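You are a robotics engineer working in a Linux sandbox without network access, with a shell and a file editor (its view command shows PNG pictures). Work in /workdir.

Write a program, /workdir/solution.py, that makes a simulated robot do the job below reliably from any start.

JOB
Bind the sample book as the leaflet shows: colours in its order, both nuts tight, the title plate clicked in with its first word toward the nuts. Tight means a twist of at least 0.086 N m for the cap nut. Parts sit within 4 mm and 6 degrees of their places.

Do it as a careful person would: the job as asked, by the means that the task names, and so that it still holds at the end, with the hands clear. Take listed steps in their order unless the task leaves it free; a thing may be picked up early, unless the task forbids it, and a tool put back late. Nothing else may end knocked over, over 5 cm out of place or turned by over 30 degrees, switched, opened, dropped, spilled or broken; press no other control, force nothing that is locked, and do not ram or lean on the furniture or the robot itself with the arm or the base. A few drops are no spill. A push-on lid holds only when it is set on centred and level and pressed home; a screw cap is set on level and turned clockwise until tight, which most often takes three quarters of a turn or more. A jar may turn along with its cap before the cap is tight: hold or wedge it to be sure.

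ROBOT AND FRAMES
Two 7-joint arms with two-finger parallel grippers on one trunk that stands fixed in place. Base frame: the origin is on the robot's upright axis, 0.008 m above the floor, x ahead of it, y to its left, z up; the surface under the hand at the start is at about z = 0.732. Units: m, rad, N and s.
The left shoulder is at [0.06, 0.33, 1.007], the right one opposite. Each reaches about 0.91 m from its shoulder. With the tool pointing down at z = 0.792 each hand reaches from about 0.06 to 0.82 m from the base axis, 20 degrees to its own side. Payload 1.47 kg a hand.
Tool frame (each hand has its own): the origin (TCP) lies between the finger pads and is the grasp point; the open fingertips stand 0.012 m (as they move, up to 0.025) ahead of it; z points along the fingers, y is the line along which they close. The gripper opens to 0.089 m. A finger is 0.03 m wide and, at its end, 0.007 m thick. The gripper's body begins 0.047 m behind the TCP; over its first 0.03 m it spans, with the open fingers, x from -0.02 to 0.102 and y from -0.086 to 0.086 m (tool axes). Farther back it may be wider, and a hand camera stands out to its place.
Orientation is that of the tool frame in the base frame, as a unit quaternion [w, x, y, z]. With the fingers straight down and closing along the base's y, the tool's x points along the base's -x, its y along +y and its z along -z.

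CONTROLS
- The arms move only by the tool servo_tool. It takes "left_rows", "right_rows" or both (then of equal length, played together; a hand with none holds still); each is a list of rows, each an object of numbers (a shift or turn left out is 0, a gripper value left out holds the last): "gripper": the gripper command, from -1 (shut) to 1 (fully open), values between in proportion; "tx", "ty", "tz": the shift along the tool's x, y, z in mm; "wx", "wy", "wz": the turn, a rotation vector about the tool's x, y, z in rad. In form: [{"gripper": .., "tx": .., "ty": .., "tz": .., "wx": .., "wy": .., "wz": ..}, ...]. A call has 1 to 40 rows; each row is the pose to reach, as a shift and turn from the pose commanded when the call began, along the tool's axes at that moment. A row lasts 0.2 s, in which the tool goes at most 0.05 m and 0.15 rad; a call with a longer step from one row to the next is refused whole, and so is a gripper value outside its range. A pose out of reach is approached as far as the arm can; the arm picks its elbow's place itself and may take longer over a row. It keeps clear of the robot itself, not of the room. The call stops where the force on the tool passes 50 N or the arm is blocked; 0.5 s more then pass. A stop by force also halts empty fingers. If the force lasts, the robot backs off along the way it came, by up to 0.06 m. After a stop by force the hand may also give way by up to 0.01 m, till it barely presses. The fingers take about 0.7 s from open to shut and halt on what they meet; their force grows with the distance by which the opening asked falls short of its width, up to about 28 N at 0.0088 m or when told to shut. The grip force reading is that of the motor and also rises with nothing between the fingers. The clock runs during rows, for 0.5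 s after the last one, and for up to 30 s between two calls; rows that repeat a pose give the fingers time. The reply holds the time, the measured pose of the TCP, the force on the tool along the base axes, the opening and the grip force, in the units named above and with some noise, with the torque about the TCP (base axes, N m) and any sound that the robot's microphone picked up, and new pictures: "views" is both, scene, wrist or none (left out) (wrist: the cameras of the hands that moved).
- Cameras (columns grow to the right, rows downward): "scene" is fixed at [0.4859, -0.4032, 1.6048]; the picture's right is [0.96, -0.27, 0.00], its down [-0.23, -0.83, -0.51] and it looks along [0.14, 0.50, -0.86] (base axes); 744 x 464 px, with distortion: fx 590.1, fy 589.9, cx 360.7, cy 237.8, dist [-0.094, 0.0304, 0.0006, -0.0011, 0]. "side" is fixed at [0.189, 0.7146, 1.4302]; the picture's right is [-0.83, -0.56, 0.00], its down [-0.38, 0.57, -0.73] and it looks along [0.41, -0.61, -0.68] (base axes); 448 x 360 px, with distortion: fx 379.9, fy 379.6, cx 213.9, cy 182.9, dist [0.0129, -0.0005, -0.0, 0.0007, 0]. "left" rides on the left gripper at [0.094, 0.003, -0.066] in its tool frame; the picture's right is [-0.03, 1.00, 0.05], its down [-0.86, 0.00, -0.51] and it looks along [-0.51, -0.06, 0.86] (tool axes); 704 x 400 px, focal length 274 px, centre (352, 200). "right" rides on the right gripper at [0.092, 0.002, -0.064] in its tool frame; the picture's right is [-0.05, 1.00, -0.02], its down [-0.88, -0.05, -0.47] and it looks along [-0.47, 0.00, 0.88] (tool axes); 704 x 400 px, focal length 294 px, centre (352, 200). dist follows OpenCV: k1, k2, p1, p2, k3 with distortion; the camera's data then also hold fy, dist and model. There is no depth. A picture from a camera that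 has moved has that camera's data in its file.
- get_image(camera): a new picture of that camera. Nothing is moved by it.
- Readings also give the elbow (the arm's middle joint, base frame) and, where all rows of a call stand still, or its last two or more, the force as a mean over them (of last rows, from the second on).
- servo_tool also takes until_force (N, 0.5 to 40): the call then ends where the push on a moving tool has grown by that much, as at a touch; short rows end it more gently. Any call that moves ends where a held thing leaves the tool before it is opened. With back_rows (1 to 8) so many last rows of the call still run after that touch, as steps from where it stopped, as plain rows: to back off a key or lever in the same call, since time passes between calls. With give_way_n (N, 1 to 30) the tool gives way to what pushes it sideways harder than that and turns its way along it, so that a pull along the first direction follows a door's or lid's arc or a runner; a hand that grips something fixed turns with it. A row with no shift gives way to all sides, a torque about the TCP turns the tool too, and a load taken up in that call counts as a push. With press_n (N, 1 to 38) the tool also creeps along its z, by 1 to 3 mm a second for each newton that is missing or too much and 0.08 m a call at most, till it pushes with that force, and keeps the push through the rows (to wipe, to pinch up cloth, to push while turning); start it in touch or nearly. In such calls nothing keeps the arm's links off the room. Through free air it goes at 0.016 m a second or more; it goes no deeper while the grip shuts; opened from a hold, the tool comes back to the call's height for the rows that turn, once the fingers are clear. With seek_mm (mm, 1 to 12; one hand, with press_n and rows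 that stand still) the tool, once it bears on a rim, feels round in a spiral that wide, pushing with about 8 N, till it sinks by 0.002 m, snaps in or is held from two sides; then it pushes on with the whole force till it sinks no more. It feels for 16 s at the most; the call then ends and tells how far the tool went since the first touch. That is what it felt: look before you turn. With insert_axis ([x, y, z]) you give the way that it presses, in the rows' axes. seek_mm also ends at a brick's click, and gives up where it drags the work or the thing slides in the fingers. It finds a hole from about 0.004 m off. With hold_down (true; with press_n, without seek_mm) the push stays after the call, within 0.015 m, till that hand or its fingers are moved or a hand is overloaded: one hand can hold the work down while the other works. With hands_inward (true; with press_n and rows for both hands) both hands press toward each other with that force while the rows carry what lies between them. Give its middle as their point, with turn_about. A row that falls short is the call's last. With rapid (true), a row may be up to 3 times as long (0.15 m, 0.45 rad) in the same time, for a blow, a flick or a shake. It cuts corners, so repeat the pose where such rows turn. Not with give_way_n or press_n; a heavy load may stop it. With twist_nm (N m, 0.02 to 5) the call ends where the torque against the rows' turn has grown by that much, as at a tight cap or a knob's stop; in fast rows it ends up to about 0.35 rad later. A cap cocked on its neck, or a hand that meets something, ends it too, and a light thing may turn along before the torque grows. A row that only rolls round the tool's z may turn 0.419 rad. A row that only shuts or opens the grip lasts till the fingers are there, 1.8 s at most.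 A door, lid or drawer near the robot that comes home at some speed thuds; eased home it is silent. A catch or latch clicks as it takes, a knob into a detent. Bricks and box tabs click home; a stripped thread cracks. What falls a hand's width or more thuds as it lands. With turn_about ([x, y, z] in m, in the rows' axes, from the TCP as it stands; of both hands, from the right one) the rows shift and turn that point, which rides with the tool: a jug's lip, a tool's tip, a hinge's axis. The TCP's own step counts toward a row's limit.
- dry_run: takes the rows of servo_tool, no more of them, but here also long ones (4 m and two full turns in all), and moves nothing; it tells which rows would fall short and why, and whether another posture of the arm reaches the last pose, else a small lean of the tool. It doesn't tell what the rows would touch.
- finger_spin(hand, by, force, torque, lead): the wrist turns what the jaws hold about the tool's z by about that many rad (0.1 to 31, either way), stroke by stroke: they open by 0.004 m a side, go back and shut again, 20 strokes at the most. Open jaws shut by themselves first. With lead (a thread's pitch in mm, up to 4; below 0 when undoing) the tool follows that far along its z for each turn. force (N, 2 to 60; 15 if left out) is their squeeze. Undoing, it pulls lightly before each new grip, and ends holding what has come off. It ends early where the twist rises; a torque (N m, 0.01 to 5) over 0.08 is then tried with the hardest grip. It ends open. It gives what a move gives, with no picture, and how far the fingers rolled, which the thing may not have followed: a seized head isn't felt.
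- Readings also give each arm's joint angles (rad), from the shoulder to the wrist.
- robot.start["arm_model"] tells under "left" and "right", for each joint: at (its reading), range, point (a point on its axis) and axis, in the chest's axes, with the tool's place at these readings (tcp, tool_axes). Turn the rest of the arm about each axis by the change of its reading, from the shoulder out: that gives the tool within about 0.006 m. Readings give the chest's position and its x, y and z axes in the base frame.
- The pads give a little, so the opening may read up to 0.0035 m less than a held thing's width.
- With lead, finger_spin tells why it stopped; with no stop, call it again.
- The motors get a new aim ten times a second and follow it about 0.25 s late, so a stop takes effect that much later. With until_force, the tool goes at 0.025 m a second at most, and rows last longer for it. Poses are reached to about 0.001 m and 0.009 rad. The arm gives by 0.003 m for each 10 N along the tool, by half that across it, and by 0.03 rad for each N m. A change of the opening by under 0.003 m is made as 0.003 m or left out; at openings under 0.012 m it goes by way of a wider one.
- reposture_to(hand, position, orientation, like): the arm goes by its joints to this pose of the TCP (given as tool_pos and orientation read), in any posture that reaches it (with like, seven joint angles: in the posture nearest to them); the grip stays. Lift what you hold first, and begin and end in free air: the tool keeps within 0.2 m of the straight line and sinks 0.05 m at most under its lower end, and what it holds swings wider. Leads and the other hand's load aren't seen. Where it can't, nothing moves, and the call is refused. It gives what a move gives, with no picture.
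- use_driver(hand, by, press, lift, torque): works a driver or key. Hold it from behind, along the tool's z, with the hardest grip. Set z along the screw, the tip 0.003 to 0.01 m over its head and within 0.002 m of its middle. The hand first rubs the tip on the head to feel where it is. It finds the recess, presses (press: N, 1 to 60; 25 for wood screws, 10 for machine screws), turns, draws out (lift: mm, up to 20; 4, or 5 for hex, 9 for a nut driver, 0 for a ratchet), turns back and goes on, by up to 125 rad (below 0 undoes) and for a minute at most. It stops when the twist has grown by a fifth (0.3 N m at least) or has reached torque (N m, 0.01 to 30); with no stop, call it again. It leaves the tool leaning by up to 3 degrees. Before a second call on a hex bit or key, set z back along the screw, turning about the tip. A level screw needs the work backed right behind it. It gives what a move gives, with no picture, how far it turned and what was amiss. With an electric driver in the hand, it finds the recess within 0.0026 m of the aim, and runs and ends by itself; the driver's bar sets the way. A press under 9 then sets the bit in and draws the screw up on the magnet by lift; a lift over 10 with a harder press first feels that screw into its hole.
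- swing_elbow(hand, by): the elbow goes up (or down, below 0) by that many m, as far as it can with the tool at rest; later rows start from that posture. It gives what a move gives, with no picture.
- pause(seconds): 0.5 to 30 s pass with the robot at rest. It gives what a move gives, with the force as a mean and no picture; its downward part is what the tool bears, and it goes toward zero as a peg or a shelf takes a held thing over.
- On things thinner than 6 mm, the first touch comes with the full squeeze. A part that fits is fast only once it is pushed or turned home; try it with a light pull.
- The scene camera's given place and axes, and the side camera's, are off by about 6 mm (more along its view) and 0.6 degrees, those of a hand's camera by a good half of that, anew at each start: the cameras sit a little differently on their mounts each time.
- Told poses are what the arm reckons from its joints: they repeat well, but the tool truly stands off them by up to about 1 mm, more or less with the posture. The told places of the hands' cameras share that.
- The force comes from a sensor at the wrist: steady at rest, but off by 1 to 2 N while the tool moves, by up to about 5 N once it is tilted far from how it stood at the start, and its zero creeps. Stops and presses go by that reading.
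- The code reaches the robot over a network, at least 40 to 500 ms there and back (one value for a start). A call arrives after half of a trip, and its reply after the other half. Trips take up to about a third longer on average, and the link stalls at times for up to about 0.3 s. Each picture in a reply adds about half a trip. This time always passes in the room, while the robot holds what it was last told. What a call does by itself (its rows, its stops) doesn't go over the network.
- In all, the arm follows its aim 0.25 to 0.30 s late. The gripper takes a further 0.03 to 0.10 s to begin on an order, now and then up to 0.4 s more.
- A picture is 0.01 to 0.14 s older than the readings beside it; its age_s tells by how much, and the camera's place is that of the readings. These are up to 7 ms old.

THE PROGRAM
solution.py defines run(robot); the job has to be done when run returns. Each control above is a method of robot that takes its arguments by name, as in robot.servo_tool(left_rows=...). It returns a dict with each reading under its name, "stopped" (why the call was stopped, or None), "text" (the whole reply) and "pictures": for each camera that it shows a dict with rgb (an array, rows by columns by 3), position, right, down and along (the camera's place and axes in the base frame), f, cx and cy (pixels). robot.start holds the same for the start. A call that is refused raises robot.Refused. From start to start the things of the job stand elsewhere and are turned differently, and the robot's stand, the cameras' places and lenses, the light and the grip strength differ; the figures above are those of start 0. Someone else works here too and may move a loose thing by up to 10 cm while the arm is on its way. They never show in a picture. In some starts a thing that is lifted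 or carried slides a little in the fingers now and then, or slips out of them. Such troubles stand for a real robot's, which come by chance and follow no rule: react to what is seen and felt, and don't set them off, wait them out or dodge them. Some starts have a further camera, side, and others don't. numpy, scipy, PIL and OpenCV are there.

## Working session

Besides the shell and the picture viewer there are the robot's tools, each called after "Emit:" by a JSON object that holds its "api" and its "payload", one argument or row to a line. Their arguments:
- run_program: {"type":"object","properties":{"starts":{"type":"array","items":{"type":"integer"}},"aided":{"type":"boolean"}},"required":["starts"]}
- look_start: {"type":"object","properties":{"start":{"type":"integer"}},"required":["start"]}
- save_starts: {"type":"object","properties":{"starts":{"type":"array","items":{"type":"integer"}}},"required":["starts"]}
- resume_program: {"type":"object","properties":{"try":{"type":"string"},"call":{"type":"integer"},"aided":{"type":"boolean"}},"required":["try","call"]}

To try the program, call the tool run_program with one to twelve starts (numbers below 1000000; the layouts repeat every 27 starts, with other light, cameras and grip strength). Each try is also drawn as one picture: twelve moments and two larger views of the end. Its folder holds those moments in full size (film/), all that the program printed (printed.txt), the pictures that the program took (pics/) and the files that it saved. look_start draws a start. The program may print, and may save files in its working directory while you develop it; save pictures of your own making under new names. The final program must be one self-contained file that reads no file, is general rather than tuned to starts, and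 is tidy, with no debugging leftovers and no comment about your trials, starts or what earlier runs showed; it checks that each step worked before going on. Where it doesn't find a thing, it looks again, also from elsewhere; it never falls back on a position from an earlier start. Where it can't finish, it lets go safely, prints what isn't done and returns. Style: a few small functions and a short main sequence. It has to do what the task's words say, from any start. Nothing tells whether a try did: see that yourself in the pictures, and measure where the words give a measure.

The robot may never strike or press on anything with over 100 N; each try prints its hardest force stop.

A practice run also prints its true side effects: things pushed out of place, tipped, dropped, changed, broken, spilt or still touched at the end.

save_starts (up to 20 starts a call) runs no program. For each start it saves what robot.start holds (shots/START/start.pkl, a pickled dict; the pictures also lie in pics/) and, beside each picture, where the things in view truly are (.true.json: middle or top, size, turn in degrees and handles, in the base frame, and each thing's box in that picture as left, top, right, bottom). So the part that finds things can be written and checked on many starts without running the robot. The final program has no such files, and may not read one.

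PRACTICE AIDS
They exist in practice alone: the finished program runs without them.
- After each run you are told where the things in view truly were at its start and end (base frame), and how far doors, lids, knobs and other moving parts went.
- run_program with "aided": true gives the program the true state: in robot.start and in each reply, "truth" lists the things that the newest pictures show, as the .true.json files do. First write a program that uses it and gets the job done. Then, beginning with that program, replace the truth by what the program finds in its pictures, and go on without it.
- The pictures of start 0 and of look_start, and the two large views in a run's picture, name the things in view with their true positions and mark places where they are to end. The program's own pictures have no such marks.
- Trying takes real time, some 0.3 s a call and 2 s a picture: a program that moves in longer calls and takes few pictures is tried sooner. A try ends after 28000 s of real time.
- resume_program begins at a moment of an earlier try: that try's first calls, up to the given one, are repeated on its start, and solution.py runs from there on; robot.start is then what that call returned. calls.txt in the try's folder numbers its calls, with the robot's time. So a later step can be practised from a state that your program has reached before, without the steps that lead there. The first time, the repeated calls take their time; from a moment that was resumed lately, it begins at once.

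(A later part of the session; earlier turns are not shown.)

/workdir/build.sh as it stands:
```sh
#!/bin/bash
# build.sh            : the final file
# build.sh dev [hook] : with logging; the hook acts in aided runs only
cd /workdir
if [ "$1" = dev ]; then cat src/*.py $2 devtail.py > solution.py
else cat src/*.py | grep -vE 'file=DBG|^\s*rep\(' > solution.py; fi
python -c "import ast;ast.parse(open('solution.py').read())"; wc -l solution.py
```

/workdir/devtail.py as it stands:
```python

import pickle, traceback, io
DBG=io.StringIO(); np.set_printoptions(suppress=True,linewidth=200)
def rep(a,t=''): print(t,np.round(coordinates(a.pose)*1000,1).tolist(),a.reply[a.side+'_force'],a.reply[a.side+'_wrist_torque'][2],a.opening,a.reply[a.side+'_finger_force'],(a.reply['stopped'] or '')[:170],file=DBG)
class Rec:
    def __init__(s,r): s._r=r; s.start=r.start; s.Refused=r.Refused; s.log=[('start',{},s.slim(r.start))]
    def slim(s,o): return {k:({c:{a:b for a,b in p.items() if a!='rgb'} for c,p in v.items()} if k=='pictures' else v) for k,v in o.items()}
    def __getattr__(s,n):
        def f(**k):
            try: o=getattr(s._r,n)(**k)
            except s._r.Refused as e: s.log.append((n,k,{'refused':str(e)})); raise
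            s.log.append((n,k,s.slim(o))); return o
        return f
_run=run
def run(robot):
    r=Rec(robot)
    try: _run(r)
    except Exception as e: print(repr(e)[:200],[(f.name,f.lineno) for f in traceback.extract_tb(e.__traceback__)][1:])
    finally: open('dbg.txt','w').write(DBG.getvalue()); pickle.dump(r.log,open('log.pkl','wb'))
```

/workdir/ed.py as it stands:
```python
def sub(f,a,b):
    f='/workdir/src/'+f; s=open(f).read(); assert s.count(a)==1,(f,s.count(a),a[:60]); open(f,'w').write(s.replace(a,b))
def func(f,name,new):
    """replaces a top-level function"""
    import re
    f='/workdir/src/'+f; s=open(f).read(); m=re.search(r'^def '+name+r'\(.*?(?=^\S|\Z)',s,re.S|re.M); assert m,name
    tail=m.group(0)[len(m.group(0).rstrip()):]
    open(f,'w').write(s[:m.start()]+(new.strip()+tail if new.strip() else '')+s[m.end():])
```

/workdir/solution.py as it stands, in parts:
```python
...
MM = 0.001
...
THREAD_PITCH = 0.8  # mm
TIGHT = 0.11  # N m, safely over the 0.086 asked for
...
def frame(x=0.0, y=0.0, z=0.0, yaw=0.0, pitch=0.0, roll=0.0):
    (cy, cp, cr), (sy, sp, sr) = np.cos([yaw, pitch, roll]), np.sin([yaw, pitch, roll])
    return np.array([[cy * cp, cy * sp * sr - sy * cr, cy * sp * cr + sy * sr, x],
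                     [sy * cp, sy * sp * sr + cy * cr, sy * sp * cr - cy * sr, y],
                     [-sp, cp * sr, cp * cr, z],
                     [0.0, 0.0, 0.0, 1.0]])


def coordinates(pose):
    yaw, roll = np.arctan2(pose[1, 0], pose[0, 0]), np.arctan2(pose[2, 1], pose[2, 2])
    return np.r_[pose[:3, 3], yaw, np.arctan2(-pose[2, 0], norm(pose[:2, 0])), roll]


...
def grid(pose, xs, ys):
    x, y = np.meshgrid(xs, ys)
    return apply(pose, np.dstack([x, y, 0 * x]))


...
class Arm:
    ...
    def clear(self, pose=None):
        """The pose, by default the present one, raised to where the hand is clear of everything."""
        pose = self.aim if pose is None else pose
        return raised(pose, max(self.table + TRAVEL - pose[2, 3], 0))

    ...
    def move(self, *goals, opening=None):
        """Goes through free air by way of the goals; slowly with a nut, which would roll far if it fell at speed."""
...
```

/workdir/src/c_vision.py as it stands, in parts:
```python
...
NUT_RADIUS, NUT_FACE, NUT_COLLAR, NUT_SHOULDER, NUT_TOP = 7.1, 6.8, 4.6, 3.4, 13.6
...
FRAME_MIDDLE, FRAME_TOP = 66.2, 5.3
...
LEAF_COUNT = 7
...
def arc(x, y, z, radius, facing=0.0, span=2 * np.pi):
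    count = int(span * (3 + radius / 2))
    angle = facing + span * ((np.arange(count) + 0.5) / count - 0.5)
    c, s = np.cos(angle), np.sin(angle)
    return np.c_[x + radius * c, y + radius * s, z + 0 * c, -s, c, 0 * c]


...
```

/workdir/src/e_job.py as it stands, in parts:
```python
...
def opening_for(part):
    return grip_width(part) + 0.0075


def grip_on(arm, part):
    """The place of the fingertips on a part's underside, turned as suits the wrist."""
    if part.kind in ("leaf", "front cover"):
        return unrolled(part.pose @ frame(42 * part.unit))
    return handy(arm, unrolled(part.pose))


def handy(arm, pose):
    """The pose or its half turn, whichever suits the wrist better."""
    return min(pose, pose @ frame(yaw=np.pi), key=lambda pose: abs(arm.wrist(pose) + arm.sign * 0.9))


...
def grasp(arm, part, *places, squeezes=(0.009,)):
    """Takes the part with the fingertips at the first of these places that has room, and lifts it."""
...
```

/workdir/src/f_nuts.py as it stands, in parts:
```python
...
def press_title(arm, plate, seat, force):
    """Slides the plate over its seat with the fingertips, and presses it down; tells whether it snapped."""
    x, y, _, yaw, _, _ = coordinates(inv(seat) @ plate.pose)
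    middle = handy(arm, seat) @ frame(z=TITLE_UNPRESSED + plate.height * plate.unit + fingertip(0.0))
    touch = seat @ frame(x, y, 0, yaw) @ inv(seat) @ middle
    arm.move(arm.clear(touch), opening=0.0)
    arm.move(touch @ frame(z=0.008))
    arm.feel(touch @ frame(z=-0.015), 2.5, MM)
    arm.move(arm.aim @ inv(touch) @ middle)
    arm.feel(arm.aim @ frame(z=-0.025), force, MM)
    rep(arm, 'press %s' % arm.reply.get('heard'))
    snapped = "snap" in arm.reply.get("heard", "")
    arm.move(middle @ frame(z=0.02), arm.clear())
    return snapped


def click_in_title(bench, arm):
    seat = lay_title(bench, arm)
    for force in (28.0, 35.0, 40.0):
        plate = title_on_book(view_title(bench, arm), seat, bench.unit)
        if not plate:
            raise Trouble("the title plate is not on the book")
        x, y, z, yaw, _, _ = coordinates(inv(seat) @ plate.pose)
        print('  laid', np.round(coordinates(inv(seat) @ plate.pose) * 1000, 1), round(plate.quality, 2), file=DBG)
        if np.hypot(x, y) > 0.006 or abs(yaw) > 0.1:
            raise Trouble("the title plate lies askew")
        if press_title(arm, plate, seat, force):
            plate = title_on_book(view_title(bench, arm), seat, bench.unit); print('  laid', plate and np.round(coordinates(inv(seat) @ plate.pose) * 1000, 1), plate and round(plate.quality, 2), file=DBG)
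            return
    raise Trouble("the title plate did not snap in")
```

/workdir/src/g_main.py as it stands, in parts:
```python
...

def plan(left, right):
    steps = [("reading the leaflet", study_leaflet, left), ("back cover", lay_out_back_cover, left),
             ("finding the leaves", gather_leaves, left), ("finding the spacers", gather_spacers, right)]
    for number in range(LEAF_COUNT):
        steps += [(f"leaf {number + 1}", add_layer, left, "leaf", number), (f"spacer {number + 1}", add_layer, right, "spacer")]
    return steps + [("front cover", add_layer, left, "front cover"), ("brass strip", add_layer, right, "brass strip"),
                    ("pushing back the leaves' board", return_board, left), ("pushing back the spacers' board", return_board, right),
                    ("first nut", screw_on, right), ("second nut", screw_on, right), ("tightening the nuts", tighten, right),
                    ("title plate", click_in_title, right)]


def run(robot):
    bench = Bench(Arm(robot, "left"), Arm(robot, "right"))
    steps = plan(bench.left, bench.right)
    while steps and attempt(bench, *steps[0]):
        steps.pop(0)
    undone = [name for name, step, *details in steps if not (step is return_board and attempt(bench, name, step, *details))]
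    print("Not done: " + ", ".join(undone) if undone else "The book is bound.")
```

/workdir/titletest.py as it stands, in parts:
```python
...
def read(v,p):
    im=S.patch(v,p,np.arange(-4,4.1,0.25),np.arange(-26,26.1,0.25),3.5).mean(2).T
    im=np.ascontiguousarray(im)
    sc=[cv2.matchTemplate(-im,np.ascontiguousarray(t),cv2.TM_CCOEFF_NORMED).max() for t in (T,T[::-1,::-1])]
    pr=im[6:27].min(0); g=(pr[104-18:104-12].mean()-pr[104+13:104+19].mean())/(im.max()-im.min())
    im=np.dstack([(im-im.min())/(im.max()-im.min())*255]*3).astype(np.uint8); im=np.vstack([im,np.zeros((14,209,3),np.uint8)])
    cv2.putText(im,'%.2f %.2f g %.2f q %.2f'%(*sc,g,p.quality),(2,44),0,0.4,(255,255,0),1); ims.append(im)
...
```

View /workdir/v/a.png

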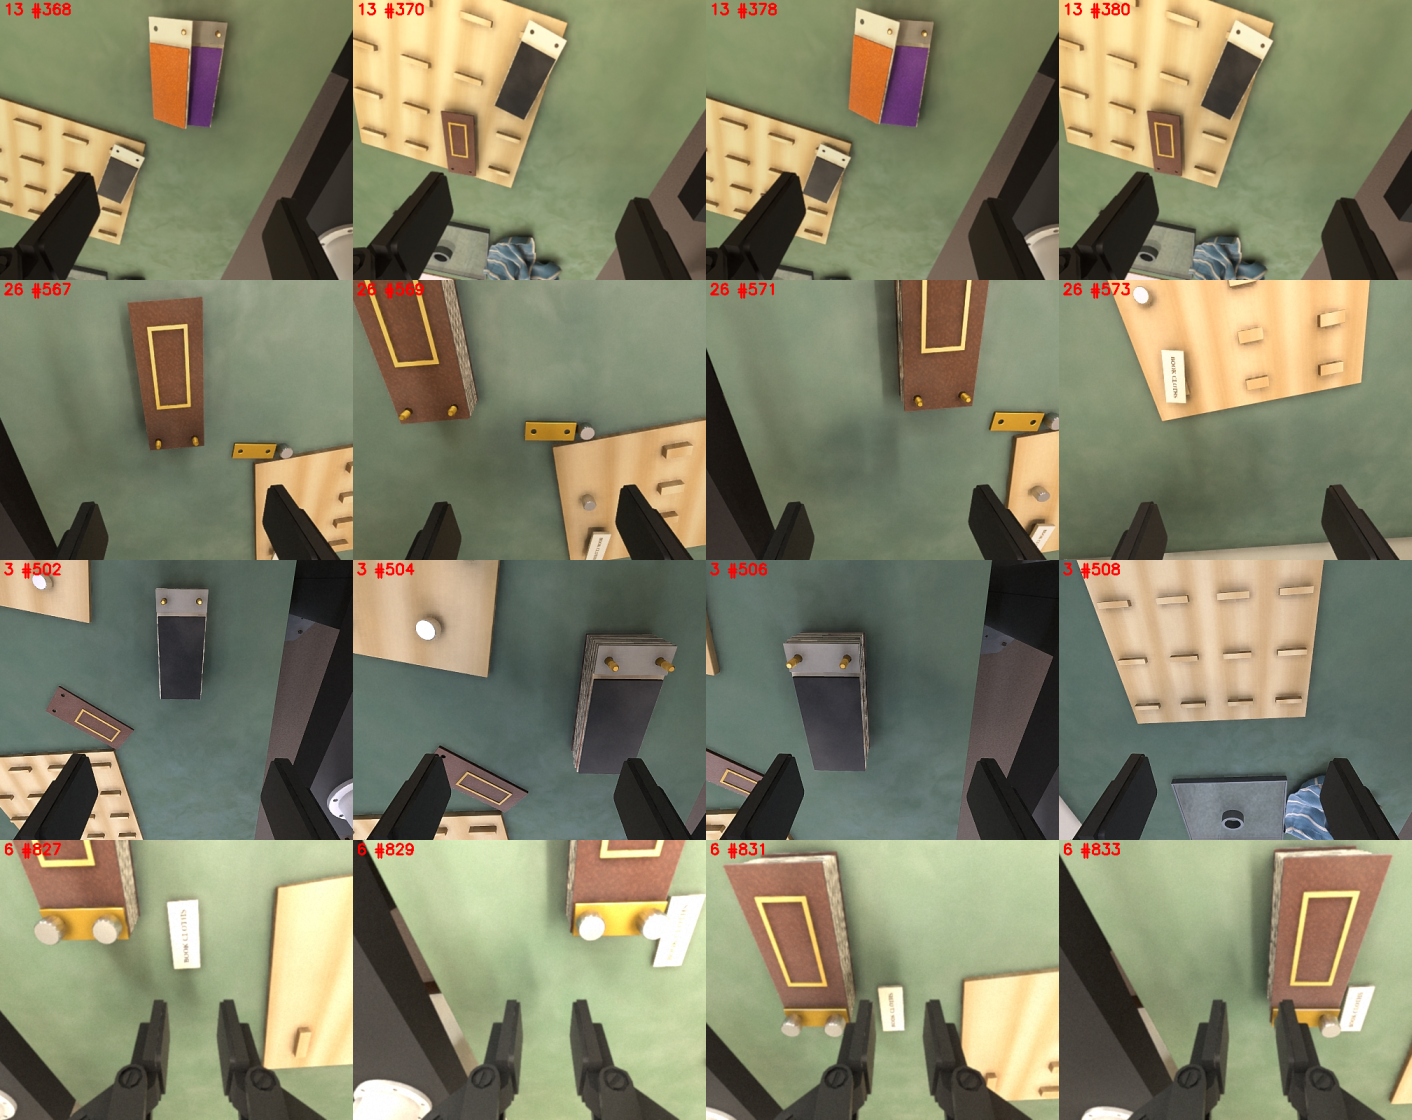

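```bash
cd /workdir && cp -r src bak/src_049 && ./build.sh && awk 'length>125 {print FILENAME": "FNR": "length}' solution.py; grep -nE "DBG|rep\(|print\(|open\(|pickle|truth" solution.py; python - <<'E'
import ast,re
src=open('solution.py').read(); t=ast.parse(src)
names=[]
for n in t.body:
    if isinstance(n,(ast.FunctionDef,ast.ClassDef)): names.append(n.name)
    if isinstance(n,ast.ClassDef): names+= [m.name for m in n.body if isinstance(m,ast.FunctionDef)]
    if isinstance(n,ast.Assign):
        for x in ast.walk(n.targets[0]):
            if isinstance(x,ast.Name): names.append(x.id)
    if isinstance(n,(ast.Import,ast.ImportFrom)): names+=[a.asname or a.name for a in n.names]
print('unused',[n for n in names if len(re.findall(r'\b'+n+r'\b',src))<2])
for f in ast.walk(t):
    if isinstance(f,ast.FunctionDef):
        st={x.id for x in ast.walk(f) if isinstance(x,ast.Name) and isinstance(x.ctx,ast.Store)}|{a.arg for a in f.args.args}
        ld={x.id for x in ast.walk(f) if isinstance(x,ast.Name) and isinstance(x.ctx,ast.Load)}
        u=st-ld-{'_'}
        if u: print(f.name,u)
print(sorted([(f.end_lineno-f.lineno+1,f.name) for f in ast.walk(t) if isinstance(f,ast.FunctionDef)])[-8:])
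E
```

```text
1364 solution.py
solution.py: 225: 129
solution.py: 939: 127
solution.py: 1065: 127
solution.py: 1351: 128
solution.py: 1353: 133
1329:            print(f"withdrawing: {trouble}")
1340:            print(f"{name}: {trouble}")
1364:    print("Not done: " + ", ".join(undone) if undone else "The book is bound.")
unused ['run']
return_board {'bench'}
click_in_title {'z'}
[(16, 'tighten'), (17, 'find_leaflet'), (17, 'thread'), (18, 'servo'), (19, 'outlines'), (23, 'edges'), (26, 'calibrate'), (35, 'fit')]
```

```bash
cd /workdir && awk 'length>120 {print FNR": "$0}' solution.py; cat ed.py
```

```text
225:         return bore + [arc(0, 0, NUT_SHOULDER, NUT_RADIUS, toward + np.pi, np.pi), arc(0, 0, NUT_TOP, NUT_RADIUS, toward, np.pi)]
243:         rims = [box(eye, FRAME_MIDDLE - a, FRAME_MIDDLE + a, b, FRAME_TOP, FRAME_TOP) for a, b in ((33.2, 15), (30.1, 11.9))]
444:         tilts = [middle @ frame(0, 0, 0, 0, *tilt) @ inv(middle) for tilt in ((-0.2, 0), (0.2, 0), (0, -0.25), (0, 0.25))]
784:     arm.move(arm.clear(), arm.clear(grip_on(arm, guess)), opening=opening_for(guess) + 0.03 * (guess.kind == "title plate"))
798:     near = [nut for nut in loose_parts(bench, views[0], "nut", arm.table + 0.01) if norm(nut.middle - guess.middle) < 0.025]
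939:     grasp(arm, cover, handy(arm, cover.pose @ frame(z=0.0043 + 0.015 * abs(lean), pitch=lean)), squeezes=(0.004, 0.008, 0.008))
971:     spots = grid(frame(*middles.mean(0), arm.table), np.arange(-0.04, 0.01, MM), np.arange(-0.02, 0.02, MM)).reshape(-1, 3)
1065:     circles = [frame(0.0013 * np.cos(k * np.pi / 4), 0.0013 * np.sin(k * np.pi / 4), -k * MM / 8) @ arm.aim for k in range(25)]
1175:     arm.reply = arm.robot.finger_spin(hand=arm.side, by=angle, lead=float(np.copysign(THREAD_PITCH, angle)), torque=TIGHT)
1351:         steps += [(f"leaf {number + 1}", add_layer, left, "leaf", number), (f"spacer {number + 1}", add_layer, right, "spacer")]
1353:                     ("pushing back the leaves' board", return_board, left), ("pushing back the spacers' board", return_board, right),
1354:                     ("first nut", screw_on, right), ("second nut", screw_on, right), ("tightening the nuts", tighten, right),
1363:     undone = [name for name, step, *details in steps if not (step is return_board and attempt(bench, name, step, *details))]
def sub(f,a,b):
    f='/workdir/src/'+f; s=open(f).read(); assert s.count(a)==1,(f,s.count(a),a[:60]); open(f,'w').write(s.replace(a,b))
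def func(f,name,new):
    """replaces a top-level function"""
    import re
    f='/workdir/src/'+f; s=open(f).read(); m=re.search(r'^def '+name+r'\(.*?(?=^\S|\Z)',s,re.S|re.M); assert m,name
    tail=m.group(0)[len(m.group(0).rstrip()):]
    open(f,'w').write(s[:m.start()]+(new.strip()+tail if new.strip() else '')+s[m.end():])
```

```bash
cd /workdir && python - <<'E'
from ed import *
sub('c_vision.py',"        return bore + [arc(0, 0, NUT_SHOULDER, NUT_RADIUS, toward + np.pi, np.pi), arc(0, 0, NUT_TOP, NUT_RADIUS, toward, np.pi)]",
"        return bore + [arc(0, 0, NUT_SHOULDER, NUT_RADIUS, toward + np.pi, np.pi),\n                       arc(0, 0, NUT_TOP, NUT_RADIUS, toward, np.pi)]")
sub('c_vision.py',"FRAME_TOP, FRAME_TOP) for a, b in","FRAME_TOP, FRAME_TOP)\n                for a, b in")
sub('c_vision.py',"@ inv(middle) for tilt in","@ inv(middle)\n                 for tilt in")
sub('e_job.py',"""    arm.move(arm.clear(), arm.clear(grip_on(arm, guess)), opening=opening_for(guess) + 0.03 * (guess.kind == "title plate"))
""","""    opening = opening_for(guess) + 0.03 * (guess.kind == "title plate")
    arm.move(arm.clear(), arm.clear(grip_on(arm, guess)), opening=opening)
""")
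sub('e_job.py',"arm.table + 0.01) if norm(nut.middle","arm.table + 0.01)\n            if norm(nut.middle")
sub('e_job.py',"""    grasp(arm, cover, handy(arm, cover.pose @ frame(z=0.0043 + 0.015 * abs(lean), pitch=lean)), squeezes=(0.004, 0.008, 0.008))
""","""    tips = handy(arm, cover.pose @ frame(z=0.0043 + 0.015 * abs(lean), pitch=lean))
    grasp(arm, cover, tips, squeezes=(0.004, 0.008, 0.008))
""")
sub('e_job.py',"""    spots = grid(frame(*middles.mean(0), arm.table), np.arange(-0.04, 0.01, MM), np.arange(-0.02, 0.02, MM)).reshape(-1, 3)
""","""    board = frame(*middles.mean(0), arm.table)
    spots = grid(board, np.arange(-0.04, 0.01, MM), np.arange(-0.02, 0.02, MM)).reshape(-1, 3)
""")
sub('e_job.py',"-k * MM / 8) @ arm.aim for k in","-k * MM / 8) @ arm.aim\n               for k in")
sub('f_nuts.py',"""    arm.reply = arm.robot.finger_spin(hand=arm.side, by=angle, lead=float(np.copysign(THREAD_PITCH, angle)), torque=TIGHT)
""","""    lead = float(np.copysign(THREAD_PITCH, angle))
    arm.reply = arm.robot.finger_spin(hand=arm.side, by=angle, lead=lead, torque=TIGHT)
""")
sub('f_nuts.py',"        x, y, z, yaw, _, _ = coordinates(inv(seat) @ plate.pose)\n","        x, y, _, yaw, _, _ = coordinates(inv(seat) @ plate.pose)\n")
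func('g_main.py','plan','''
def plan(left, right):
    steps = [("reading the leaflet", study_leaflet, left),
             ("back cover", lay_out_back_cover, left),
             ("finding the leaves", gather_leaves, left),
             ("finding the spacers", gather_spacers, right)]
    for number in range(LEAF_COUNT):
        steps += [(f"leaf {number + 1}", add_layer, left, "leaf", number),
                  (f"spacer {number + 1}", add_layer, right, "spacer")]
    return steps + [("front cover", add_layer, left, "front cover"),
                    ("brass strip", add_layer, right, "brass strip"),
                    ("pushing back the leaves' board", return_board, left),
                    ("pushing back the spacers' board", return_board, right),
                    ("first nut", screw_on, right),
                    ("second nut", screw_on, right),
                    ("tightening the nuts", tighten, right),
                    ("title plate", click_in_title, right)]
''')
sub('g_main.py',"for name, step, *details in steps if not (step","for name, step, *details in steps\n              if not (step")
E
./build.sh; awk 'length>120' solution.py; tail -12 solution.py; md5sum solution.py; cp solution.py bak/final_050.py
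```

```text
1381 solution.py
                    ("tightening the nuts", tighten, right),
                    ("title plate", click_in_title, right)]


def run(robot):
    bench = Bench(Arm(robot, "left"), Arm(robot, "right"))
    steps = plan(bench.left, bench.right)
    while steps and attempt(bench, *steps[0]):
        steps.pop(0)
    undone = [name for name, step, *details in steps
              if not (step is return_board and attempt(bench, name, step, *details))]
    print("Not done: " + ", ".join(undone) if undone else "The book is bound.")
a475f00c8ea6325d44b97b3405237292  solution.py
```

Emit:
{"api": "run_program", "payload": {
  "starts": [202,203,204,205,206,207,208,209,210,211,212,213]
}}

```text
start 202: the program ran to its end; ended at 1697 s after 746 calls; force stops 0; side effects: none; picture: runs/050_start202/film.png
truly, at the start (base frame, m): back cover middle [0.61, 0.024, 0.774], turned -51.0 degrees; green sample leaf middle [0.586, 0.351, 0.767], turned 80.0 degrees; spacer middle [0.627, -0.154, 0.768], turned 84.0 degrees; red sample leaf middle [0.622, 0.192, 0.767], turned 82.0 degrees; spacer middle [0.622, -0.202, 0.768], turned -119.0 degrees; blue sample leaf middle [0.73, 0.321, 0.767], turned 82.0 degrees; spacer middle [0.611, -0.254, 0.768], turned -84.0 degrees; yellow sample leaf middle [0.767, 0.153, 0.767], turned -101.0 degrees; spacer middle [0.606, -0.303, 0.768], turned 61.0 degrees; purple sample leaf middle [0.803, 0.3, 0.767], turned -98.0 degrees; spacer middle [0.707, -0.16, 0.768], turned -78.0 degrees; orange sample leaf middle [0.699, 0.17, 0.767], turned 78.0 degrees; spacer middle [0.696, -0.313, 0.768], turned 119.0 degrees; black sample leaf middle [0.545, 0.213, 0.767], turned 66.0 degrees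; spacer middle [0.696, -0.258, 0.768], turned 63.0 degrees; front cover middle [0.655, 0.336, 0.768], turned -94.0 degrees
truly, at the end (base frame, m): back cover middle [0.391, 0.042, 0.774], turned 83.0 degrees; green sample leaf middle [0.39, 0.041, 0.755], turned 84.0 degrees; spacer middle [0.385, -0.009, 0.764], turned 83.0 degrees; red sample leaf middle [0.391, 0.041, 0.759], turned 83.0 degrees; spacer middle [0.386, -0.009, 0.755], turned -96.0 degrees; blue sample leaf middle [0.391, 0.041, 0.764], turned 83.0 degrees; spacer middle [0.385, -0.009, 0.76], turned -97.0 degrees; yellow sample leaf middle [0.391, 0.041, 0.769], turned 83.0 degrees; spacer middle [0.386, -0.009, 0.778], turned 83.0 degrees; purple sample leaf middle [0.391, 0.041, 0.774], turned 83.0 degrees; spacer middle [0.386, -0.009, 0.773], turned -97.0 degrees; orange sample leaf middle [0.392, 0.041, 0.779], turned 83.0 degrees; spacer middle [0.386, -0.009, 0.782], turned 83.0 degrees; black sample leaf middle [0.392, 0.041, 0.784], turned 83.0 degrees; spacer middle [0.385, -0.009, 0.769], turned 83.0 degrees; front cover middle [0.392, 0.041, 0.79], turned 83.0 degrees
brass strip: the brass strip sticks on the posts
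brass strip: the brass strip sticks on the posts
brass strip: the brass strip sticks on the posts
The book is bound.

start 203: the program ran to its end; ended at 1654 s after 717 calls; force stops 0; side effects: none; picture: runs/050_start203/film.png
truly, at the start (base frame, m): back cover middle [0.664, -0.025, 0.765], turned 9.0 degrees; green sample leaf middle [0.666, 0.166, 0.758], turned 80.0 degrees; spacer middle [0.736, -0.325, 0.758], turned -78.0 degrees; red sample leaf middle [0.766, 0.316, 0.758], turned 85.0 degrees; spacer middle [0.669, -0.208, 0.758], turned -115.0 degrees; blue sample leaf middle [0.837, 0.3, 0.758], turned 78.0 degrees; spacer middle [0.66, -0.266, 0.758], turned 66.0 degrees; yellow sample leaf middle [0.737, 0.156, 0.758], turned 85.0 degrees; spacer middle [0.648, -0.312, 0.758], turned 92.0 degrees; purple sample leaf middle [0.69, 0.325, 0.758], turned 80.0 degrees; spacer middle [0.767, -0.178, 0.758], turned -115.0 degrees; orange sample leaf middle [0.595, 0.181, 0.758], turned 73.0 degrees; spacer middle [0.757, -0.229, 0.758], turned 66.0 degrees; black sample leaf middle [0.624, 0.332, 0.758], turned 79.0 degrees; spacer middle [0.744, -0.28, 0.758], turned -73.0 degrees; front cover middle [0.809, 0.142, 0.759], turned -93.0 degrees
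truly, at the end (base frame, m): back cover middle [0.389, 0.038, 0.765], turned 86.0 degrees; green sample leaf middle [0.389, 0.036, 0.745], turned 86.0 degrees; spacer middle [0.385, -0.015, 0.764], turned -94.0 degrees; red sample leaf middle [0.388, 0.037, 0.75], turned 86.0 degrees; spacer middle [0.385, -0.015, 0.75], turned -94.0 degrees; blue sample leaf middle [0.389, 0.037, 0.755], turned 86.0 degrees; spacer middle [0.385, -0.015, 0.76], turned 86.0 degrees; yellow sample leaf middle [0.388, 0.037, 0.76], turned 86.0 degrees; spacer middle [0.385, -0.015, 0.769], turned 86.0 degrees; purple sample leaf middle [0.389, 0.037, 0.765], turned 86.0 degrees; spacer middle [0.385, -0.016, 0.746], turned -94.0 degrees; orange sample leaf middle [0.389, 0.037, 0.77], turned 86.0 degrees; spacer middle [0.385, -0.015, 0.755], turned 86.0 degrees; black sample leaf middle [0.389, 0.036, 0.775], turned 85.0 degrees; spacer middle [0.385, -0.016, 0.774], turned -95.0 degrees; front cover middle [0.389, 0.037, 0.781], turned 86.0 degrees
title plate: the fingers met something beside the title plate
title plate: the fingers met something beside the title plate
title plate: the fingers met something beside the title plate
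title plate: the fingers met something beside the title plate
Not done: title plate

start 204: the program ran to its end; ended at 1428 s after 625 calls; force stops 0; side effects: none; picture: runs/050_start204/film.png
truly, at the start (base frame, m): back cover middle [0.61, 0.092, 0.771], turned 83.0 degrees; green sample leaf middle [0.554, 0.298, 0.765], turned 91.0 degrees; spacer middle [0.74, -0.205, 0.763], turned 103.0 degrees; red sample leaf middle [0.766, 0.279, 0.765], turned 89.0 degrees; spacer middle [0.655, -0.101, 0.763], turned 74.0 degrees; blue sample leaf middle [0.627, 0.291, 0.765], turned -89.0 degrees; spacer middle [0.657, -0.155, 0.763], turned -100.0 degrees; yellow sample leaf middle [0.78, 0.444, 0.765], turned -100.0 degrees; spacer middle [0.66, -0.203, 0.763], turned 112.0 degrees; purple sample leaf middle [0.696, 0.289, 0.765], turned 92.0 degrees; spacer middle [0.731, -0.043, 0.763], turned 79.0 degrees; orange sample leaf middle [0.562, 0.459, 0.765], turned 85.0 degrees; spacer middle [0.733, -0.099, 0.763], turned 110.0 degrees; black sample leaf middle [0.704, 0.45, 0.765], turned 89.0 degrees; spacer middle [0.732, -0.149, 0.763], turned 90.0 degrees; front cover middle [0.633, 0.455, 0.766], turned -89.0 degrees
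truly, at the end (base frame, m): back cover middle [0.387, 0.035, 0.771], turned 88.0 degrees; green sample leaf middle [0.388, 0.035, 0.752], turned 88.0 degrees; spacer middle [0.386, -0.017, 0.775], turned 88.0 degrees; red sample leaf middle [0.387, 0.035, 0.757], turned 88.0 degrees; spacer middle [0.386, -0.017, 0.78], turned 88.0 degrees; blue sample leaf middle [0.388, 0.034, 0.762], turned 88.0 degrees; spacer middle [0.386, -0.017, 0.771], turned -92.0 degrees; yellow sample leaf middle [0.387, 0.034, 0.767], turned 88.0 degrees; spacer middle [0.385, -0.017, 0.762], turned 88.0 degrees; purple sample leaf middle [0.388, 0.034, 0.772], turned 88.0 degrees; spacer middle [0.385, -0.017, 0.757], turned 88.0 degrees; orange sample leaf middle [0.388, 0.034, 0.777], turned 87.0 degrees; spacer middle [0.386, -0.017, 0.766], turned 88.0 degrees; black sample leaf middle [0.388, 0.034, 0.782], turned 87.0 degrees; spacer middle [0.385, -0.017, 0.752], turned 88.0 degrees; front cover middle [0.387, 0.035, 0.788], turned 89.0 degrees
The book is bound.

start 205: the program ran to its end; ended at 1690 s after 647 calls; force stops 0; side effects: none; picture: runs/050_start205/film.png
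truly, at the start (base frame, m): back cover middle [0.609, 0.088, 0.771], turned -153.0 degrees; green sample leaf middle [0.635, 0.494, 0.765], turned 78.0 degrees; spacer middle [0.639, -0.036, 0.765], turned -71.0 degrees; red sample leaf middle [0.749, 0.312, 0.765], turned 82.0 degrees; spacer middle [0.764, -0.139, 0.765], turned 122.0 degrees; blue sample leaf middle [0.679, 0.323, 0.765], turned 79.0 degrees; spacer middle [0.667, -0.128, 0.765], turned 107.0 degrees; yellow sample leaf middle [0.607, 0.335, 0.765], turned 84.0 degrees; spacer middle [0.683, -0.17, 0.765], turned -67.0 degrees; purple sample leaf middle [0.564, 0.499, 0.765], turned 71.0 degrees; spacer middle [0.71, -0.01, 0.765], turned -81.0 degrees; orange sample leaf middle [0.705, 0.473, 0.765], turned 81.0 degrees; spacer middle [0.727, -0.055, 0.765], turned 111.0 degrees; black sample leaf middle [0.771, 0.462, 0.765], turned 80.0 degrees; spacer middle [0.652, -0.086, 0.765], turned -52.0 degrees; front cover middle [0.539, 0.352, 0.765], turned -92.0 degrees
truly, at the end (base frame, m): back cover middle [0.391, 0.041, 0.771], turned 83.0 degrees; green sample leaf middle [0.391, 0.04, 0.752], turned 83.0 degrees; spacer middle [0.385, -0.011, 0.762], turned -96.0 degrees; red sample leaf middle [0.391, 0.04, 0.757], turned 84.0 degrees; spacer middle [0.385, -0.011, 0.776], turned 83.0 degrees; blue sample leaf middle [0.391, 0.04, 0.762], turned 84.0 degrees; spacer middle [0.385, -0.012, 0.752], turned 83.0 degrees; yellow sample leaf middle [0.391, 0.04, 0.767], turned 83.0 degrees; spacer middle [0.385, -0.011, 0.771], turned -97.0 degrees; purple sample leaf middle [0.391, 0.04, 0.772], turned 83.0 degrees; spacer middle [0.385, -0.011, 0.766], turned -97.0 degrees; orange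 sample leaf middle [0.391, 0.04, 0.777], turned 83.0 degrees; spacer middle [0.385, -0.011, 0.757], turned 84.0 degrees; black sample leaf middle [0.391, 0.04, 0.782], turned 83.0 degrees; spacer middle [0.385, -0.012, 0.78], turned -97.0 degrees; front cover middle [0.391, 0.041, 0.788], turned 83.0 degrees
The book is bound.

start 206: the program ran to its end; ended at 1474 s after 638 calls; force stops 0; side effects: none; picture: runs/050_start206/film.png
truly, at the start (base frame, m): back cover middle [0.662, 0.057, 0.759], turned -3.0 degrees; green sample leaf middle [0.834, 0.423, 0.753], turned 88.0 degrees; spacer middle [0.751, -0.239, 0.752], turned 84.0 degrees; red sample leaf middle [0.651, 0.275, 0.753], turned 83.0 degrees; spacer middle [0.681, -0.117, 0.752], turned 114.0 degrees; blue sample leaf middle [0.815, 0.26, 0.753], turned 87.0 degrees; spacer middle [0.673, -0.176, 0.752], turned 55.0 degrees; yellow sample leaf middle [0.59, 0.445, 0.753], turned 85.0 degrees; spacer middle [0.662, -0.227, 0.752], turned 57.0 degrees; purple sample leaf middle [0.576, 0.289, 0.753], turned -109.0 degrees; spacer middle [0.771, -0.084, 0.752], turned -84.0 degrees; orange sample leaf middle [0.752, 0.425, 0.753], turned -88.0 degrees; spacer middle [0.763, -0.131, 0.752], turned 97.0 degrees; black sample leaf middle [0.675, 0.436, 0.753], turned -95.0 degrees; spacer middle [0.755, -0.187, 0.752], turned -112.0 degrees; front cover middle [0.732, 0.271, 0.753], turned -87.0 degrees
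truly, at the end (base frame, m): back cover middle [0.39, 0.036, 0.759], turned 86.0 degrees; green sample leaf middle [0.39, 0.035, 0.739], turned 86.0 degrees; spacer middle [0.387, -0.016, 0.74], turned 86.0 degrees; red sample leaf middle [0.39, 0.035, 0.744], turned 85.0 degrees; spacer middle [0.386, -0.016, 0.754], turned 85.0 degrees; blue sample leaf middle [0.39, 0.035, 0.749], turned 86.0 degrees; spacer middle [0.386, -0.016, 0.745], turned 85.0 degrees; yellow sample leaf middle [0.391, 0.035, 0.754], turned 85.0 degrees; spacer middle [0.387, -0.016, 0.758], turned 85.0 degrees; purple sample leaf middle [0.391, 0.035, 0.759], turned 85.0 degrees; spacer middle [0.387, -0.016, 0.767], turned -94.0 degrees; orange sample leaf middle [0.391, 0.035, 0.764], turned 86.0 degrees; spacer middle [0.386, -0.016, 0.749], turned 86.0 degrees; black sample leaf middle [0.391, 0.035, 0.769], turned 86.0 degrees; spacer middle [0.387, -0.016, 0.763], turned -94.0 degrees; front cover middle [0.391, 0.035, 0.775], turned 86.0 degrees
The book is bound.

start 207: the program ran to its end; ended at 1665 s after 664 calls; force stops 0; side effects: none; picture: runs/050_start207/film.png
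truly, at the start (base frame, m): back cover middle [0.577, 0.07, 0.77], turned 15.0 degrees; green sample leaf middle [0.648, 0.234, 0.764], turned 85.0 degrees; spacer middle [0.635, -0.096, 0.763], turned -71.0 degrees; red sample leaf middle [0.694, 0.382, 0.764], turned 89.0 degrees; spacer middle [0.618, -0.141, 0.763], turned -101.0 degrees; blue sample leaf middle [0.729, 0.209, 0.764], turned 99.0 degrees; spacer middle [0.664, -0.272, 0.763], turned 65.0 degrees; yellow sample leaf middle [0.494, 0.275, 0.764], turned 68.0 degrees; spacer middle [0.583, -0.242, 0.763], turned -82.0 degrees; purple sample leaf middle [0.573, 0.251, 0.764], turned 77.0 degrees; spacer middle [0.714, -0.119, 0.763], turned 41.0 degrees; orange sample leaf middle [0.543, 0.425, 0.764], turned 79.0 degrees; spacer middle [0.702, -0.166, 0.763], turned -121.0 degrees; black sample leaf middle [0.62, 0.401, 0.764], turned 88.0 degrees; spacer middle [0.68, -0.216, 0.763], turned -93.0 degrees; front cover middle [0.772, 0.354, 0.764], turned 84.0 degrees
truly, at the end (base frame, m): back cover middle [0.383, 0.039, 0.769], turned 85.0 degrees; green sample leaf middle [0.383, 0.038, 0.75], turned 85.0 degrees; spacer middle [0.379, -0.011, 0.774], turned -95.0 degrees; red sample leaf middle [0.382, 0.038, 0.755], turned 86.0 degrees; spacer middle [0.379, -0.011, 0.765], turned -95.0 degrees; blue sample leaf middle [0.384, 0.038, 0.76], turned 84.0 degrees; spacer middle [0.379, -0.011, 0.76], turned 84.0 degrees; yellow sample leaf middle [0.383, 0.039, 0.765], turned 85.0 degrees; spacer middle [0.379, -0.011, 0.778], turned -95.0 degrees; purple sample leaf middle [0.383, 0.038, 0.77], turned 85.0 degrees; spacer middle [0.379, -0.012, 0.756], turned 86.0 degrees; orange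 sample leaf middle [0.383, 0.039, 0.775], turned 85.0 degrees; spacer middle [0.379, -0.012, 0.751], turned -95.0 degrees; black sample leaf middle [0.383, 0.038, 0.78], turned 85.0 degrees; spacer middle [0.379, -0.011, 0.769], turned -95.0 degrees; front cover middle [0.383, 0.039, 0.786], turned 85.0 degrees
second nut: the fingers did not close on the nut
The book is bound.

start 208: the program ran to its end; ended at 1407 s after 641 calls; force stops 0; side effects: none; picture: runs/050_start208/film.png
truly, at the start (base frame, m): back cover middle [0.581, 0.07, 0.773], turned 17.0 degrees; green sample leaf middle [0.529, 0.48, 0.767], turned 65.0 degrees; spacer middle [0.637, -0.018, 0.767], turned 112.0 degrees; red sample leaf middle [0.511, 0.32, 0.767], turned 68.0 degrees; spacer middle [0.641, -0.068, 0.767], turned 123.0 degrees; blue sample leaf middle [0.774, 0.455, 0.767], turned -103.0 degrees; spacer middle [0.645, -0.122, 0.767], turned -65.0 degrees; yellow sample leaf middle [0.689, 0.457, 0.767], turned 75.0 degrees; spacer middle [0.648, -0.182, 0.767], turned 84.0 degrees; purple sample leaf middle [0.679, 0.302, 0.767], turned 76.0 degrees; spacer middle [0.724, -0.011, 0.767], turned -84.0 degrees; orange sample leaf middle [0.609, 0.465, 0.767], turned 78.0 degrees; spacer middle [0.72, -0.067, 0.767], turned -91.0 degrees; black sample leaf middle [0.756, 0.292, 0.767], turned 66.0 degrees; spacer middle [0.738, -0.167, 0.767], turned -92.0 degrees; front cover middle [0.593, 0.306, 0.768], turned 61.0 degrees
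truly, at the end (base frame, m): back cover middle [0.393, 0.037, 0.773], turned 87.0 degrees; green sample leaf middle [0.392, 0.036, 0.754], turned 88.0 degrees; spacer middle [0.391, -0.015, 0.768], turned 87.0 degrees; red sample leaf middle [0.393, 0.036, 0.759], turned 87.0 degrees; spacer middle [0.391, -0.015, 0.764], turned 87.0 degrees; blue sample leaf middle [0.393, 0.036, 0.764], turned 87.0 degrees; spacer middle [0.391, -0.015, 0.778], turned -93.0 degrees; yellow sample leaf middle [0.393, 0.036, 0.769], turned 87.0 degrees; spacer middle [0.391, -0.015, 0.759], turned 87.0 degrees; purple sample leaf middle [0.394, 0.036, 0.774], turned 87.0 degrees; spacer middle [0.391, -0.015, 0.755], turned -93.0 degrees; orange sample leaf middle [0.393, 0.036, 0.779], turned 87.0 degrees; spacer middle [0.391, -0.015, 0.782], turned -93.0 degrees; black sample leaf middle [0.393, 0.036, 0.784], turned 87.0 degrees; spacer middle [0.391, -0.015, 0.773], turned -93.0 degrees; front cover middle [0.394, 0.037, 0.79], turned 87.0 degrees
The book is bound.

start 209: the program ran to its end; ended at 1051 s after 488 calls; force stops 0; side effects: none; picture: runs/050_start209/film.png
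truly, at the start (base frame, m): back cover middle [0.608, 0.089, 0.76], turned -106.0 degrees; green sample leaf middle [0.764, 0.426, 0.753], turned 71.0 degrees; spacer middle [0.664, -0.069, 0.752], turned 86.0 degrees; red sample leaf middle [0.61, 0.457, 0.753], turned -115.0 degrees; spacer middle [0.667, -0.12, 0.752], turned 87.0 degrees; blue sample leaf middle [0.646, 0.289, 0.753], turned -101.0 degrees; spacer middle [0.674, -0.17, 0.752], turned -86.0 degrees; yellow sample leaf middle [0.689, 0.441, 0.753], turned 64.0 degrees; spacer middle [0.68, -0.228, 0.752], turned 112.0 degrees; purple sample leaf middle [0.571, 0.302, 0.753], turned 84.0 degrees; spacer middle [0.744, -0.062, 0.752], turned 81.0 degrees; orange sample leaf middle [0.791, 0.249, 0.753], turned 74.0 degrees; spacer middle [0.762, -0.224, 0.752], turned 101.0 degrees; black sample leaf middle [0.837, 0.412, 0.753], turned 70.0 degrees; spacer middle [0.758, -0.164, 0.752], turned 69.0 degrees; front cover middle [0.721, 0.268, 0.754], turned -105.0 degrees
truly, at the end (base frame, m): back cover middle [0.391, 0.038, 0.76], turned 90.0 degrees; green sample leaf middle [0.39, 0.037, 0.739], turned 90.0 degrees; spacer middle [0.39, -0.016, 0.74], turned 90.0 degrees; red sample leaf middle [0.39, 0.037, 0.744], turned 90.0 degrees; spacer middle [0.391, -0.016, 0.745], turned 90.0 degrees; blue sample leaf middle [0.391, 0.037, 0.749], turned 90.0 degrees; spacer middle [0.39, -0.016, 0.76], turned -90.0 degrees; yellow sample leaf middle [0.39, 0.037, 0.754], turned 90.0 degrees; spacer middle [0.39, -0.016, 0.755], turned 90.0 degrees; purple sample leaf middle [0.39, 0.037, 0.759], turned 90.0 degrees; spacer middle [0.39, -0.016, 0.75], turned 90.0 degrees; orange sample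 leaf middle [0.391, 0.037, 0.764], turned 90.0 degrees; spacer middle [0.39, -0.016, 0.765], turned 90.0 degrees; black sample leaf middle [0.39, 0.037, 0.768], turned 90.0 degrees; spacer middle [0.755, -0.15, 0.743], turned 90.0 degrees; front cover middle [0.727, 0.269, 0.754], turned -102.0 degrees
spacer 7: the spacer has turned in the fingers
spacer 7: the right arm fell short (out of reach)
spacer 7: the right arm fell short (out of reach)
spacer 7: the right arm fell short (out of reach)
Not done: spacer 7, front cover, brass strip, first nut, second nut, tightening the nuts, title plate

start 210: the program ran to its end; ended at 1803 s after 639 calls; force stops 0; side effects: none; picture: runs/050_start210/film.png
truly, at the start (base frame, m): back cover middle [0.611, -0.093, 0.772], turned 2.0 degrees; green sample leaf middle [0.566, 0.326, 0.766], turned 83.0 degrees; spacer middle [0.643, -0.181, 0.766], turned 86.0 degrees; red sample leaf middle [0.532, 0.166, 0.766], turned 73.0 degrees; spacer middle [0.635, -0.228, 0.766], turned 95.0 degrees; blue sample leaf middle [0.807, 0.273, 0.766], turned -107.0 degrees; spacer middle [0.633, -0.283, 0.766], turned -92.0 degrees; yellow sample leaf middle [0.725, 0.291, 0.766], turned 73.0 degrees; spacer middle [0.628, -0.33, 0.766], turned -99.0 degrees; purple sample leaf middle [0.772, 0.11, 0.766], turned 81.0 degrees; spacer middle [0.707, -0.341, 0.766], turned -94.0 degrees; orange sample leaf middle [0.616, 0.153, 0.766], turned 85.0 degrees; spacer middle [0.728, -0.239, 0.766], turned -83.0 degrees; black sample leaf middle [0.645, 0.307, 0.766], turned -103.0 degrees; spacer middle [0.72, -0.293, 0.766], turned 100.0 degrees; front cover middle [0.694, 0.135, 0.767], turned 70.0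 degrees
truly, at the end (base frame, m): back cover middle [0.388, 0.035, 0.772], turned 85.0 degrees; green sample leaf middle [0.389, 0.034, 0.753], turned 85.0 degrees; spacer middle [0.384, -0.016, 0.763], turned 85.0 degrees; red sample leaf middle [0.388, 0.034, 0.758], turned 85.0 degrees; spacer middle [0.384, -0.016, 0.776], turned 85.0 degrees; blue sample leaf middle [0.388, 0.034, 0.763], turned 85.0 degrees; spacer middle [0.384, -0.016, 0.772], turned -95.0 degrees; yellow sample leaf middle [0.388, 0.034, 0.768], turned 85.0 degrees; spacer middle [0.384, -0.016, 0.781], turned -95.0 degrees; purple sample leaf middle [0.388, 0.034, 0.773], turned 85.0 degrees; spacer middle [0.384, -0.016, 0.767], turned -95.0 degrees; orange sample leaf middle [0.388, 0.034, 0.778], turned 85.0 degrees; spacer middle [0.384, -0.016, 0.758], turned -95.0 degrees; black sample leaf middle [0.389, 0.034, 0.783], turned 85.0 degrees; spacer middle [0.384, -0.016, 0.754], turned 85.0 degrees; front cover middle [0.389, 0.034, 0.788], turned 85.0 degrees
The book is bound.

start 211: the program ran to its end; ended at 1483 s after 629 calls; force stops 0; side effects: none; picture: runs/050_start211/film.png
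truly, at the start (base frame, m): back cover middle [0.587, 0.142, 0.771], turned -7.0 degrees; green sample leaf middle [0.676, 0.444, 0.764], turned -80.0 degrees; spacer middle [0.764, -0.199, 0.765], turned 83.0 degrees; red sample leaf middle [0.598, 0.43, 0.764], turned 100.0 degrees; spacer middle [0.677, -0.096, 0.765], turned -70.0 degrees; blue sample leaf middle [0.754, 0.452, 0.764], turned 99.0 degrees; spacer middle [0.679, -0.157, 0.765], turned 79.0 degrees; yellow sample leaf middle [0.685, 0.277, 0.764], turned 87.0 degrees; spacer middle [0.681, -0.201, 0.765], turned 59.0 degrees; purple sample leaf middle [0.532, 0.269, 0.764], turned -84.0 degrees; spacer middle [0.759, -0.041, 0.765], turned -69.0 degrees; orange sample leaf middle [0.763, 0.283, 0.764], turned 98.0 degrees; spacer middle [0.758, -0.091, 0.765], turned 95.0 degrees; black sample leaf middle [0.518, 0.424, 0.764], turned 105.0 degrees; spacer middle [0.76, -0.146, 0.765], turned 81.0 degrees; front cover middle [0.609, 0.271, 0.764], turned 96.0 degrees
truly, at the end (base frame, m): back cover middle [0.387, 0.037, 0.771], turned 88.0 degrees; green sample leaf middle [0.388, 0.035, 0.752], turned 88.0 degrees; spacer middle [0.385, -0.015, 0.762], turned 88.0 degrees; red sample leaf middle [0.387, 0.036, 0.757], turned 88.0 degrees; spacer middle [0.385, -0.015, 0.775], turned -93.0 degrees; blue sample leaf middle [0.388, 0.036, 0.762], turned 88.0 degrees; spacer middle [0.385, -0.015, 0.757], turned 88.0 degrees; yellow sample leaf middle [0.388, 0.036, 0.767], turned 88.0 degrees; spacer middle [0.385, -0.015, 0.753], turned 88.0 degrees; purple sample leaf middle [0.388, 0.036, 0.772], turned 87.0 degrees; spacer middle [0.386, -0.015, 0.78], turned -92.0 degrees; orange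 sample leaf middle [0.387, 0.036, 0.777], turned 87.0 degrees; spacer middle [0.385, -0.015, 0.771], turned 87.0 degrees; black sample leaf middle [0.387, 0.036, 0.782], turned 88.0 degrees; spacer middle [0.386, -0.015, 0.766], turned 88.0 degrees; front cover middle [0.387, 0.036, 0.788], turned 88.0 degrees
The book is bound.

start 212: the program ran to its end; ended at 1692 s after 671 calls; force stops 0; side effects: none; picture: runs/050_start212/film.png
truly, at the start (base frame, m): back cover middle [0.554, 0.111, 0.766], turned -11.0 degrees; green sample leaf middle [0.727, 0.236, 0.759], turned 74.0 degrees; spacer middle [0.702, -0.228, 0.759], turned -81.0 degrees; red sample leaf middle [0.692, 0.395, 0.759], turned 77.0 degrees; spacer middle [0.613, -0.129, 0.759], turned 120.0 degrees; blue sample leaf middle [0.546, 0.43, 0.759], turned 77.0 degrees; spacer middle [0.616, -0.177, 0.759], turned 101.0 degrees; yellow sample leaf middle [0.585, 0.266, 0.759], turned 77.0 degrees; spacer middle [0.617, -0.23, 0.759], turned 99.0 degrees; purple sample leaf middle [0.618, 0.408, 0.759], turned 79.0 degrees; spacer middle [0.691, -0.073, 0.759], turned -76.0 degrees; orange sample leaf middle [0.761, 0.376, 0.759], turned 79.0 degrees; spacer middle [0.689, -0.127, 0.759], turned 97.0 degrees; black sample leaf middle [0.517, 0.28, 0.759], turned -100.0 degrees; spacer middle [0.693, -0.179, 0.759], turned 73.0 degrees; front cover middle [0.654, 0.254, 0.759], turned -107.0 degrees
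truly, at the end (base frame, m): back cover middle [0.388, 0.035, 0.765], turned 88.0 degrees; green sample leaf middle [0.388, 0.034, 0.746], turned 88.0 degrees; spacer middle [0.386, -0.015, 0.756], turned -92.0 degrees; red sample leaf middle [0.388, 0.035, 0.751], turned 88.0 degrees; spacer middle [0.386, -0.016, 0.765], turned 88.0 degrees; blue sample leaf middle [0.388, 0.035, 0.756], turned 88.0 degrees; spacer middle [0.386, -0.016, 0.77], turned 88.0 degrees; yellow sample leaf middle [0.388, 0.035, 0.761], turned 88.0 degrees; spacer middle [0.386, -0.015, 0.761], turned 88.0 degrees; purple sample leaf middle [0.388, 0.035, 0.766], turned 88.0 degrees; spacer middle [0.386, -0.016, 0.747], turned -92.0 degrees; orange sample leaf middle [0.388, 0.035, 0.771], turned 88.0 degrees; spacer middle [0.386, -0.016, 0.774], turned 88.0 degrees; black sample leaf middle [0.388, 0.035, 0.776], turned 88.0 degrees; spacer middle [0.386, -0.016, 0.752], turned 88.0 degrees; front cover middle [0.388, 0.035, 0.782], turned 88.0 degrees
leaf 7: the leaf did not go over the posts
The book is bound.

start 213: the program ran to its end; ended at 1335 s after 723 calls; force stops 0; side effects: none; picture: runs/050_start213/film.png
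truly, at the start (base frame, m): back cover middle [0.576, 0.136, 0.777], turned 155.0 degrees; green sample leaf middle [0.579, 0.452, 0.77], turned 71.0 degrees; spacer middle [0.631, -0.046, 0.767], turned -118.0 degrees; red sample leaf middle [0.716, 0.281, 0.77], turned 92.0 degrees; spacer middle [0.632, -0.1, 0.767], turned 98.0 degrees; blue sample leaf middle [0.476, 0.315, 0.77], turned 78.0 degrees; spacer middle [0.635, -0.158, 0.767], turned -105.0 degrees; yellow sample leaf middle [0.639, 0.296, 0.77], turned -97.0 degrees; spacer middle [0.635, -0.21, 0.767], turned 72.0 degrees; purple sample leaf middle [0.563, 0.306, 0.77], turned 80.0 degrees; spacer middle [0.714, -0.052, 0.767], turned 70.0 degrees; orange sample leaf middle [0.504, 0.464, 0.77], turned 62.0 degrees; spacer middle [0.721, -0.099, 0.767], turned -113.0 degrees; black sample leaf middle [0.737, 0.435, 0.77], turned -95.0 degrees; spacer middle [0.719, -0.156, 0.767], turned 68.0 degrees; front cover middle [0.66, 0.442, 0.77], turned 81.0 degrees
truly, at the end (base frame, m): back cover middle [0.393, 0.042, 0.776], turned 91.0 degrees; green sample leaf middle [0.392, 0.041, 0.756], turned 91.0 degrees; spacer middle [0.393, -0.013, 0.772], turned -89.0 degrees; red sample leaf middle [0.393, 0.041, 0.761], turned 90.0 degrees; spacer middle [0.394, -0.013, 0.767], turned 91.0 degrees; blue sample leaf middle [0.392, 0.041, 0.766], turned 91.0 degrees; spacer middle [0.394, -0.013, 0.781], turned -89.0 degrees; yellow sample leaf middle [0.392, 0.041, 0.771], turned 91.0 degrees; spacer middle [0.393, -0.013, 0.786], turned 91.0 degrees; purple sample leaf middle [0.392, 0.041, 0.777], turned 91.0 degrees; spacer middle [0.393, -0.013, 0.762], turned 90.0 degrees; orange sample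 leaf middle [0.392, 0.04, 0.782], turned 91.0 degrees; spacer middle [0.393, -0.012, 0.776], turned -89.0 degrees; black sample leaf middle [0.392, 0.04, 0.787], turned 91.0 degrees; spacer middle [0.393, -0.013, 0.757], turned 91.0 degrees; front cover middle [0.393, 0.041, 0.793], turned 91.0 degrees
second nut: no nut is to be seen
second nut: no nut is to be seen
second nut: no nut is to be seen
second nut: the right arm fell short (stopped in row 10 (right hand): the arm was blocked (forearm on something outside); the commanded pose is now the measured one)
Not done: second nut, tightening the nuts, title plate
```

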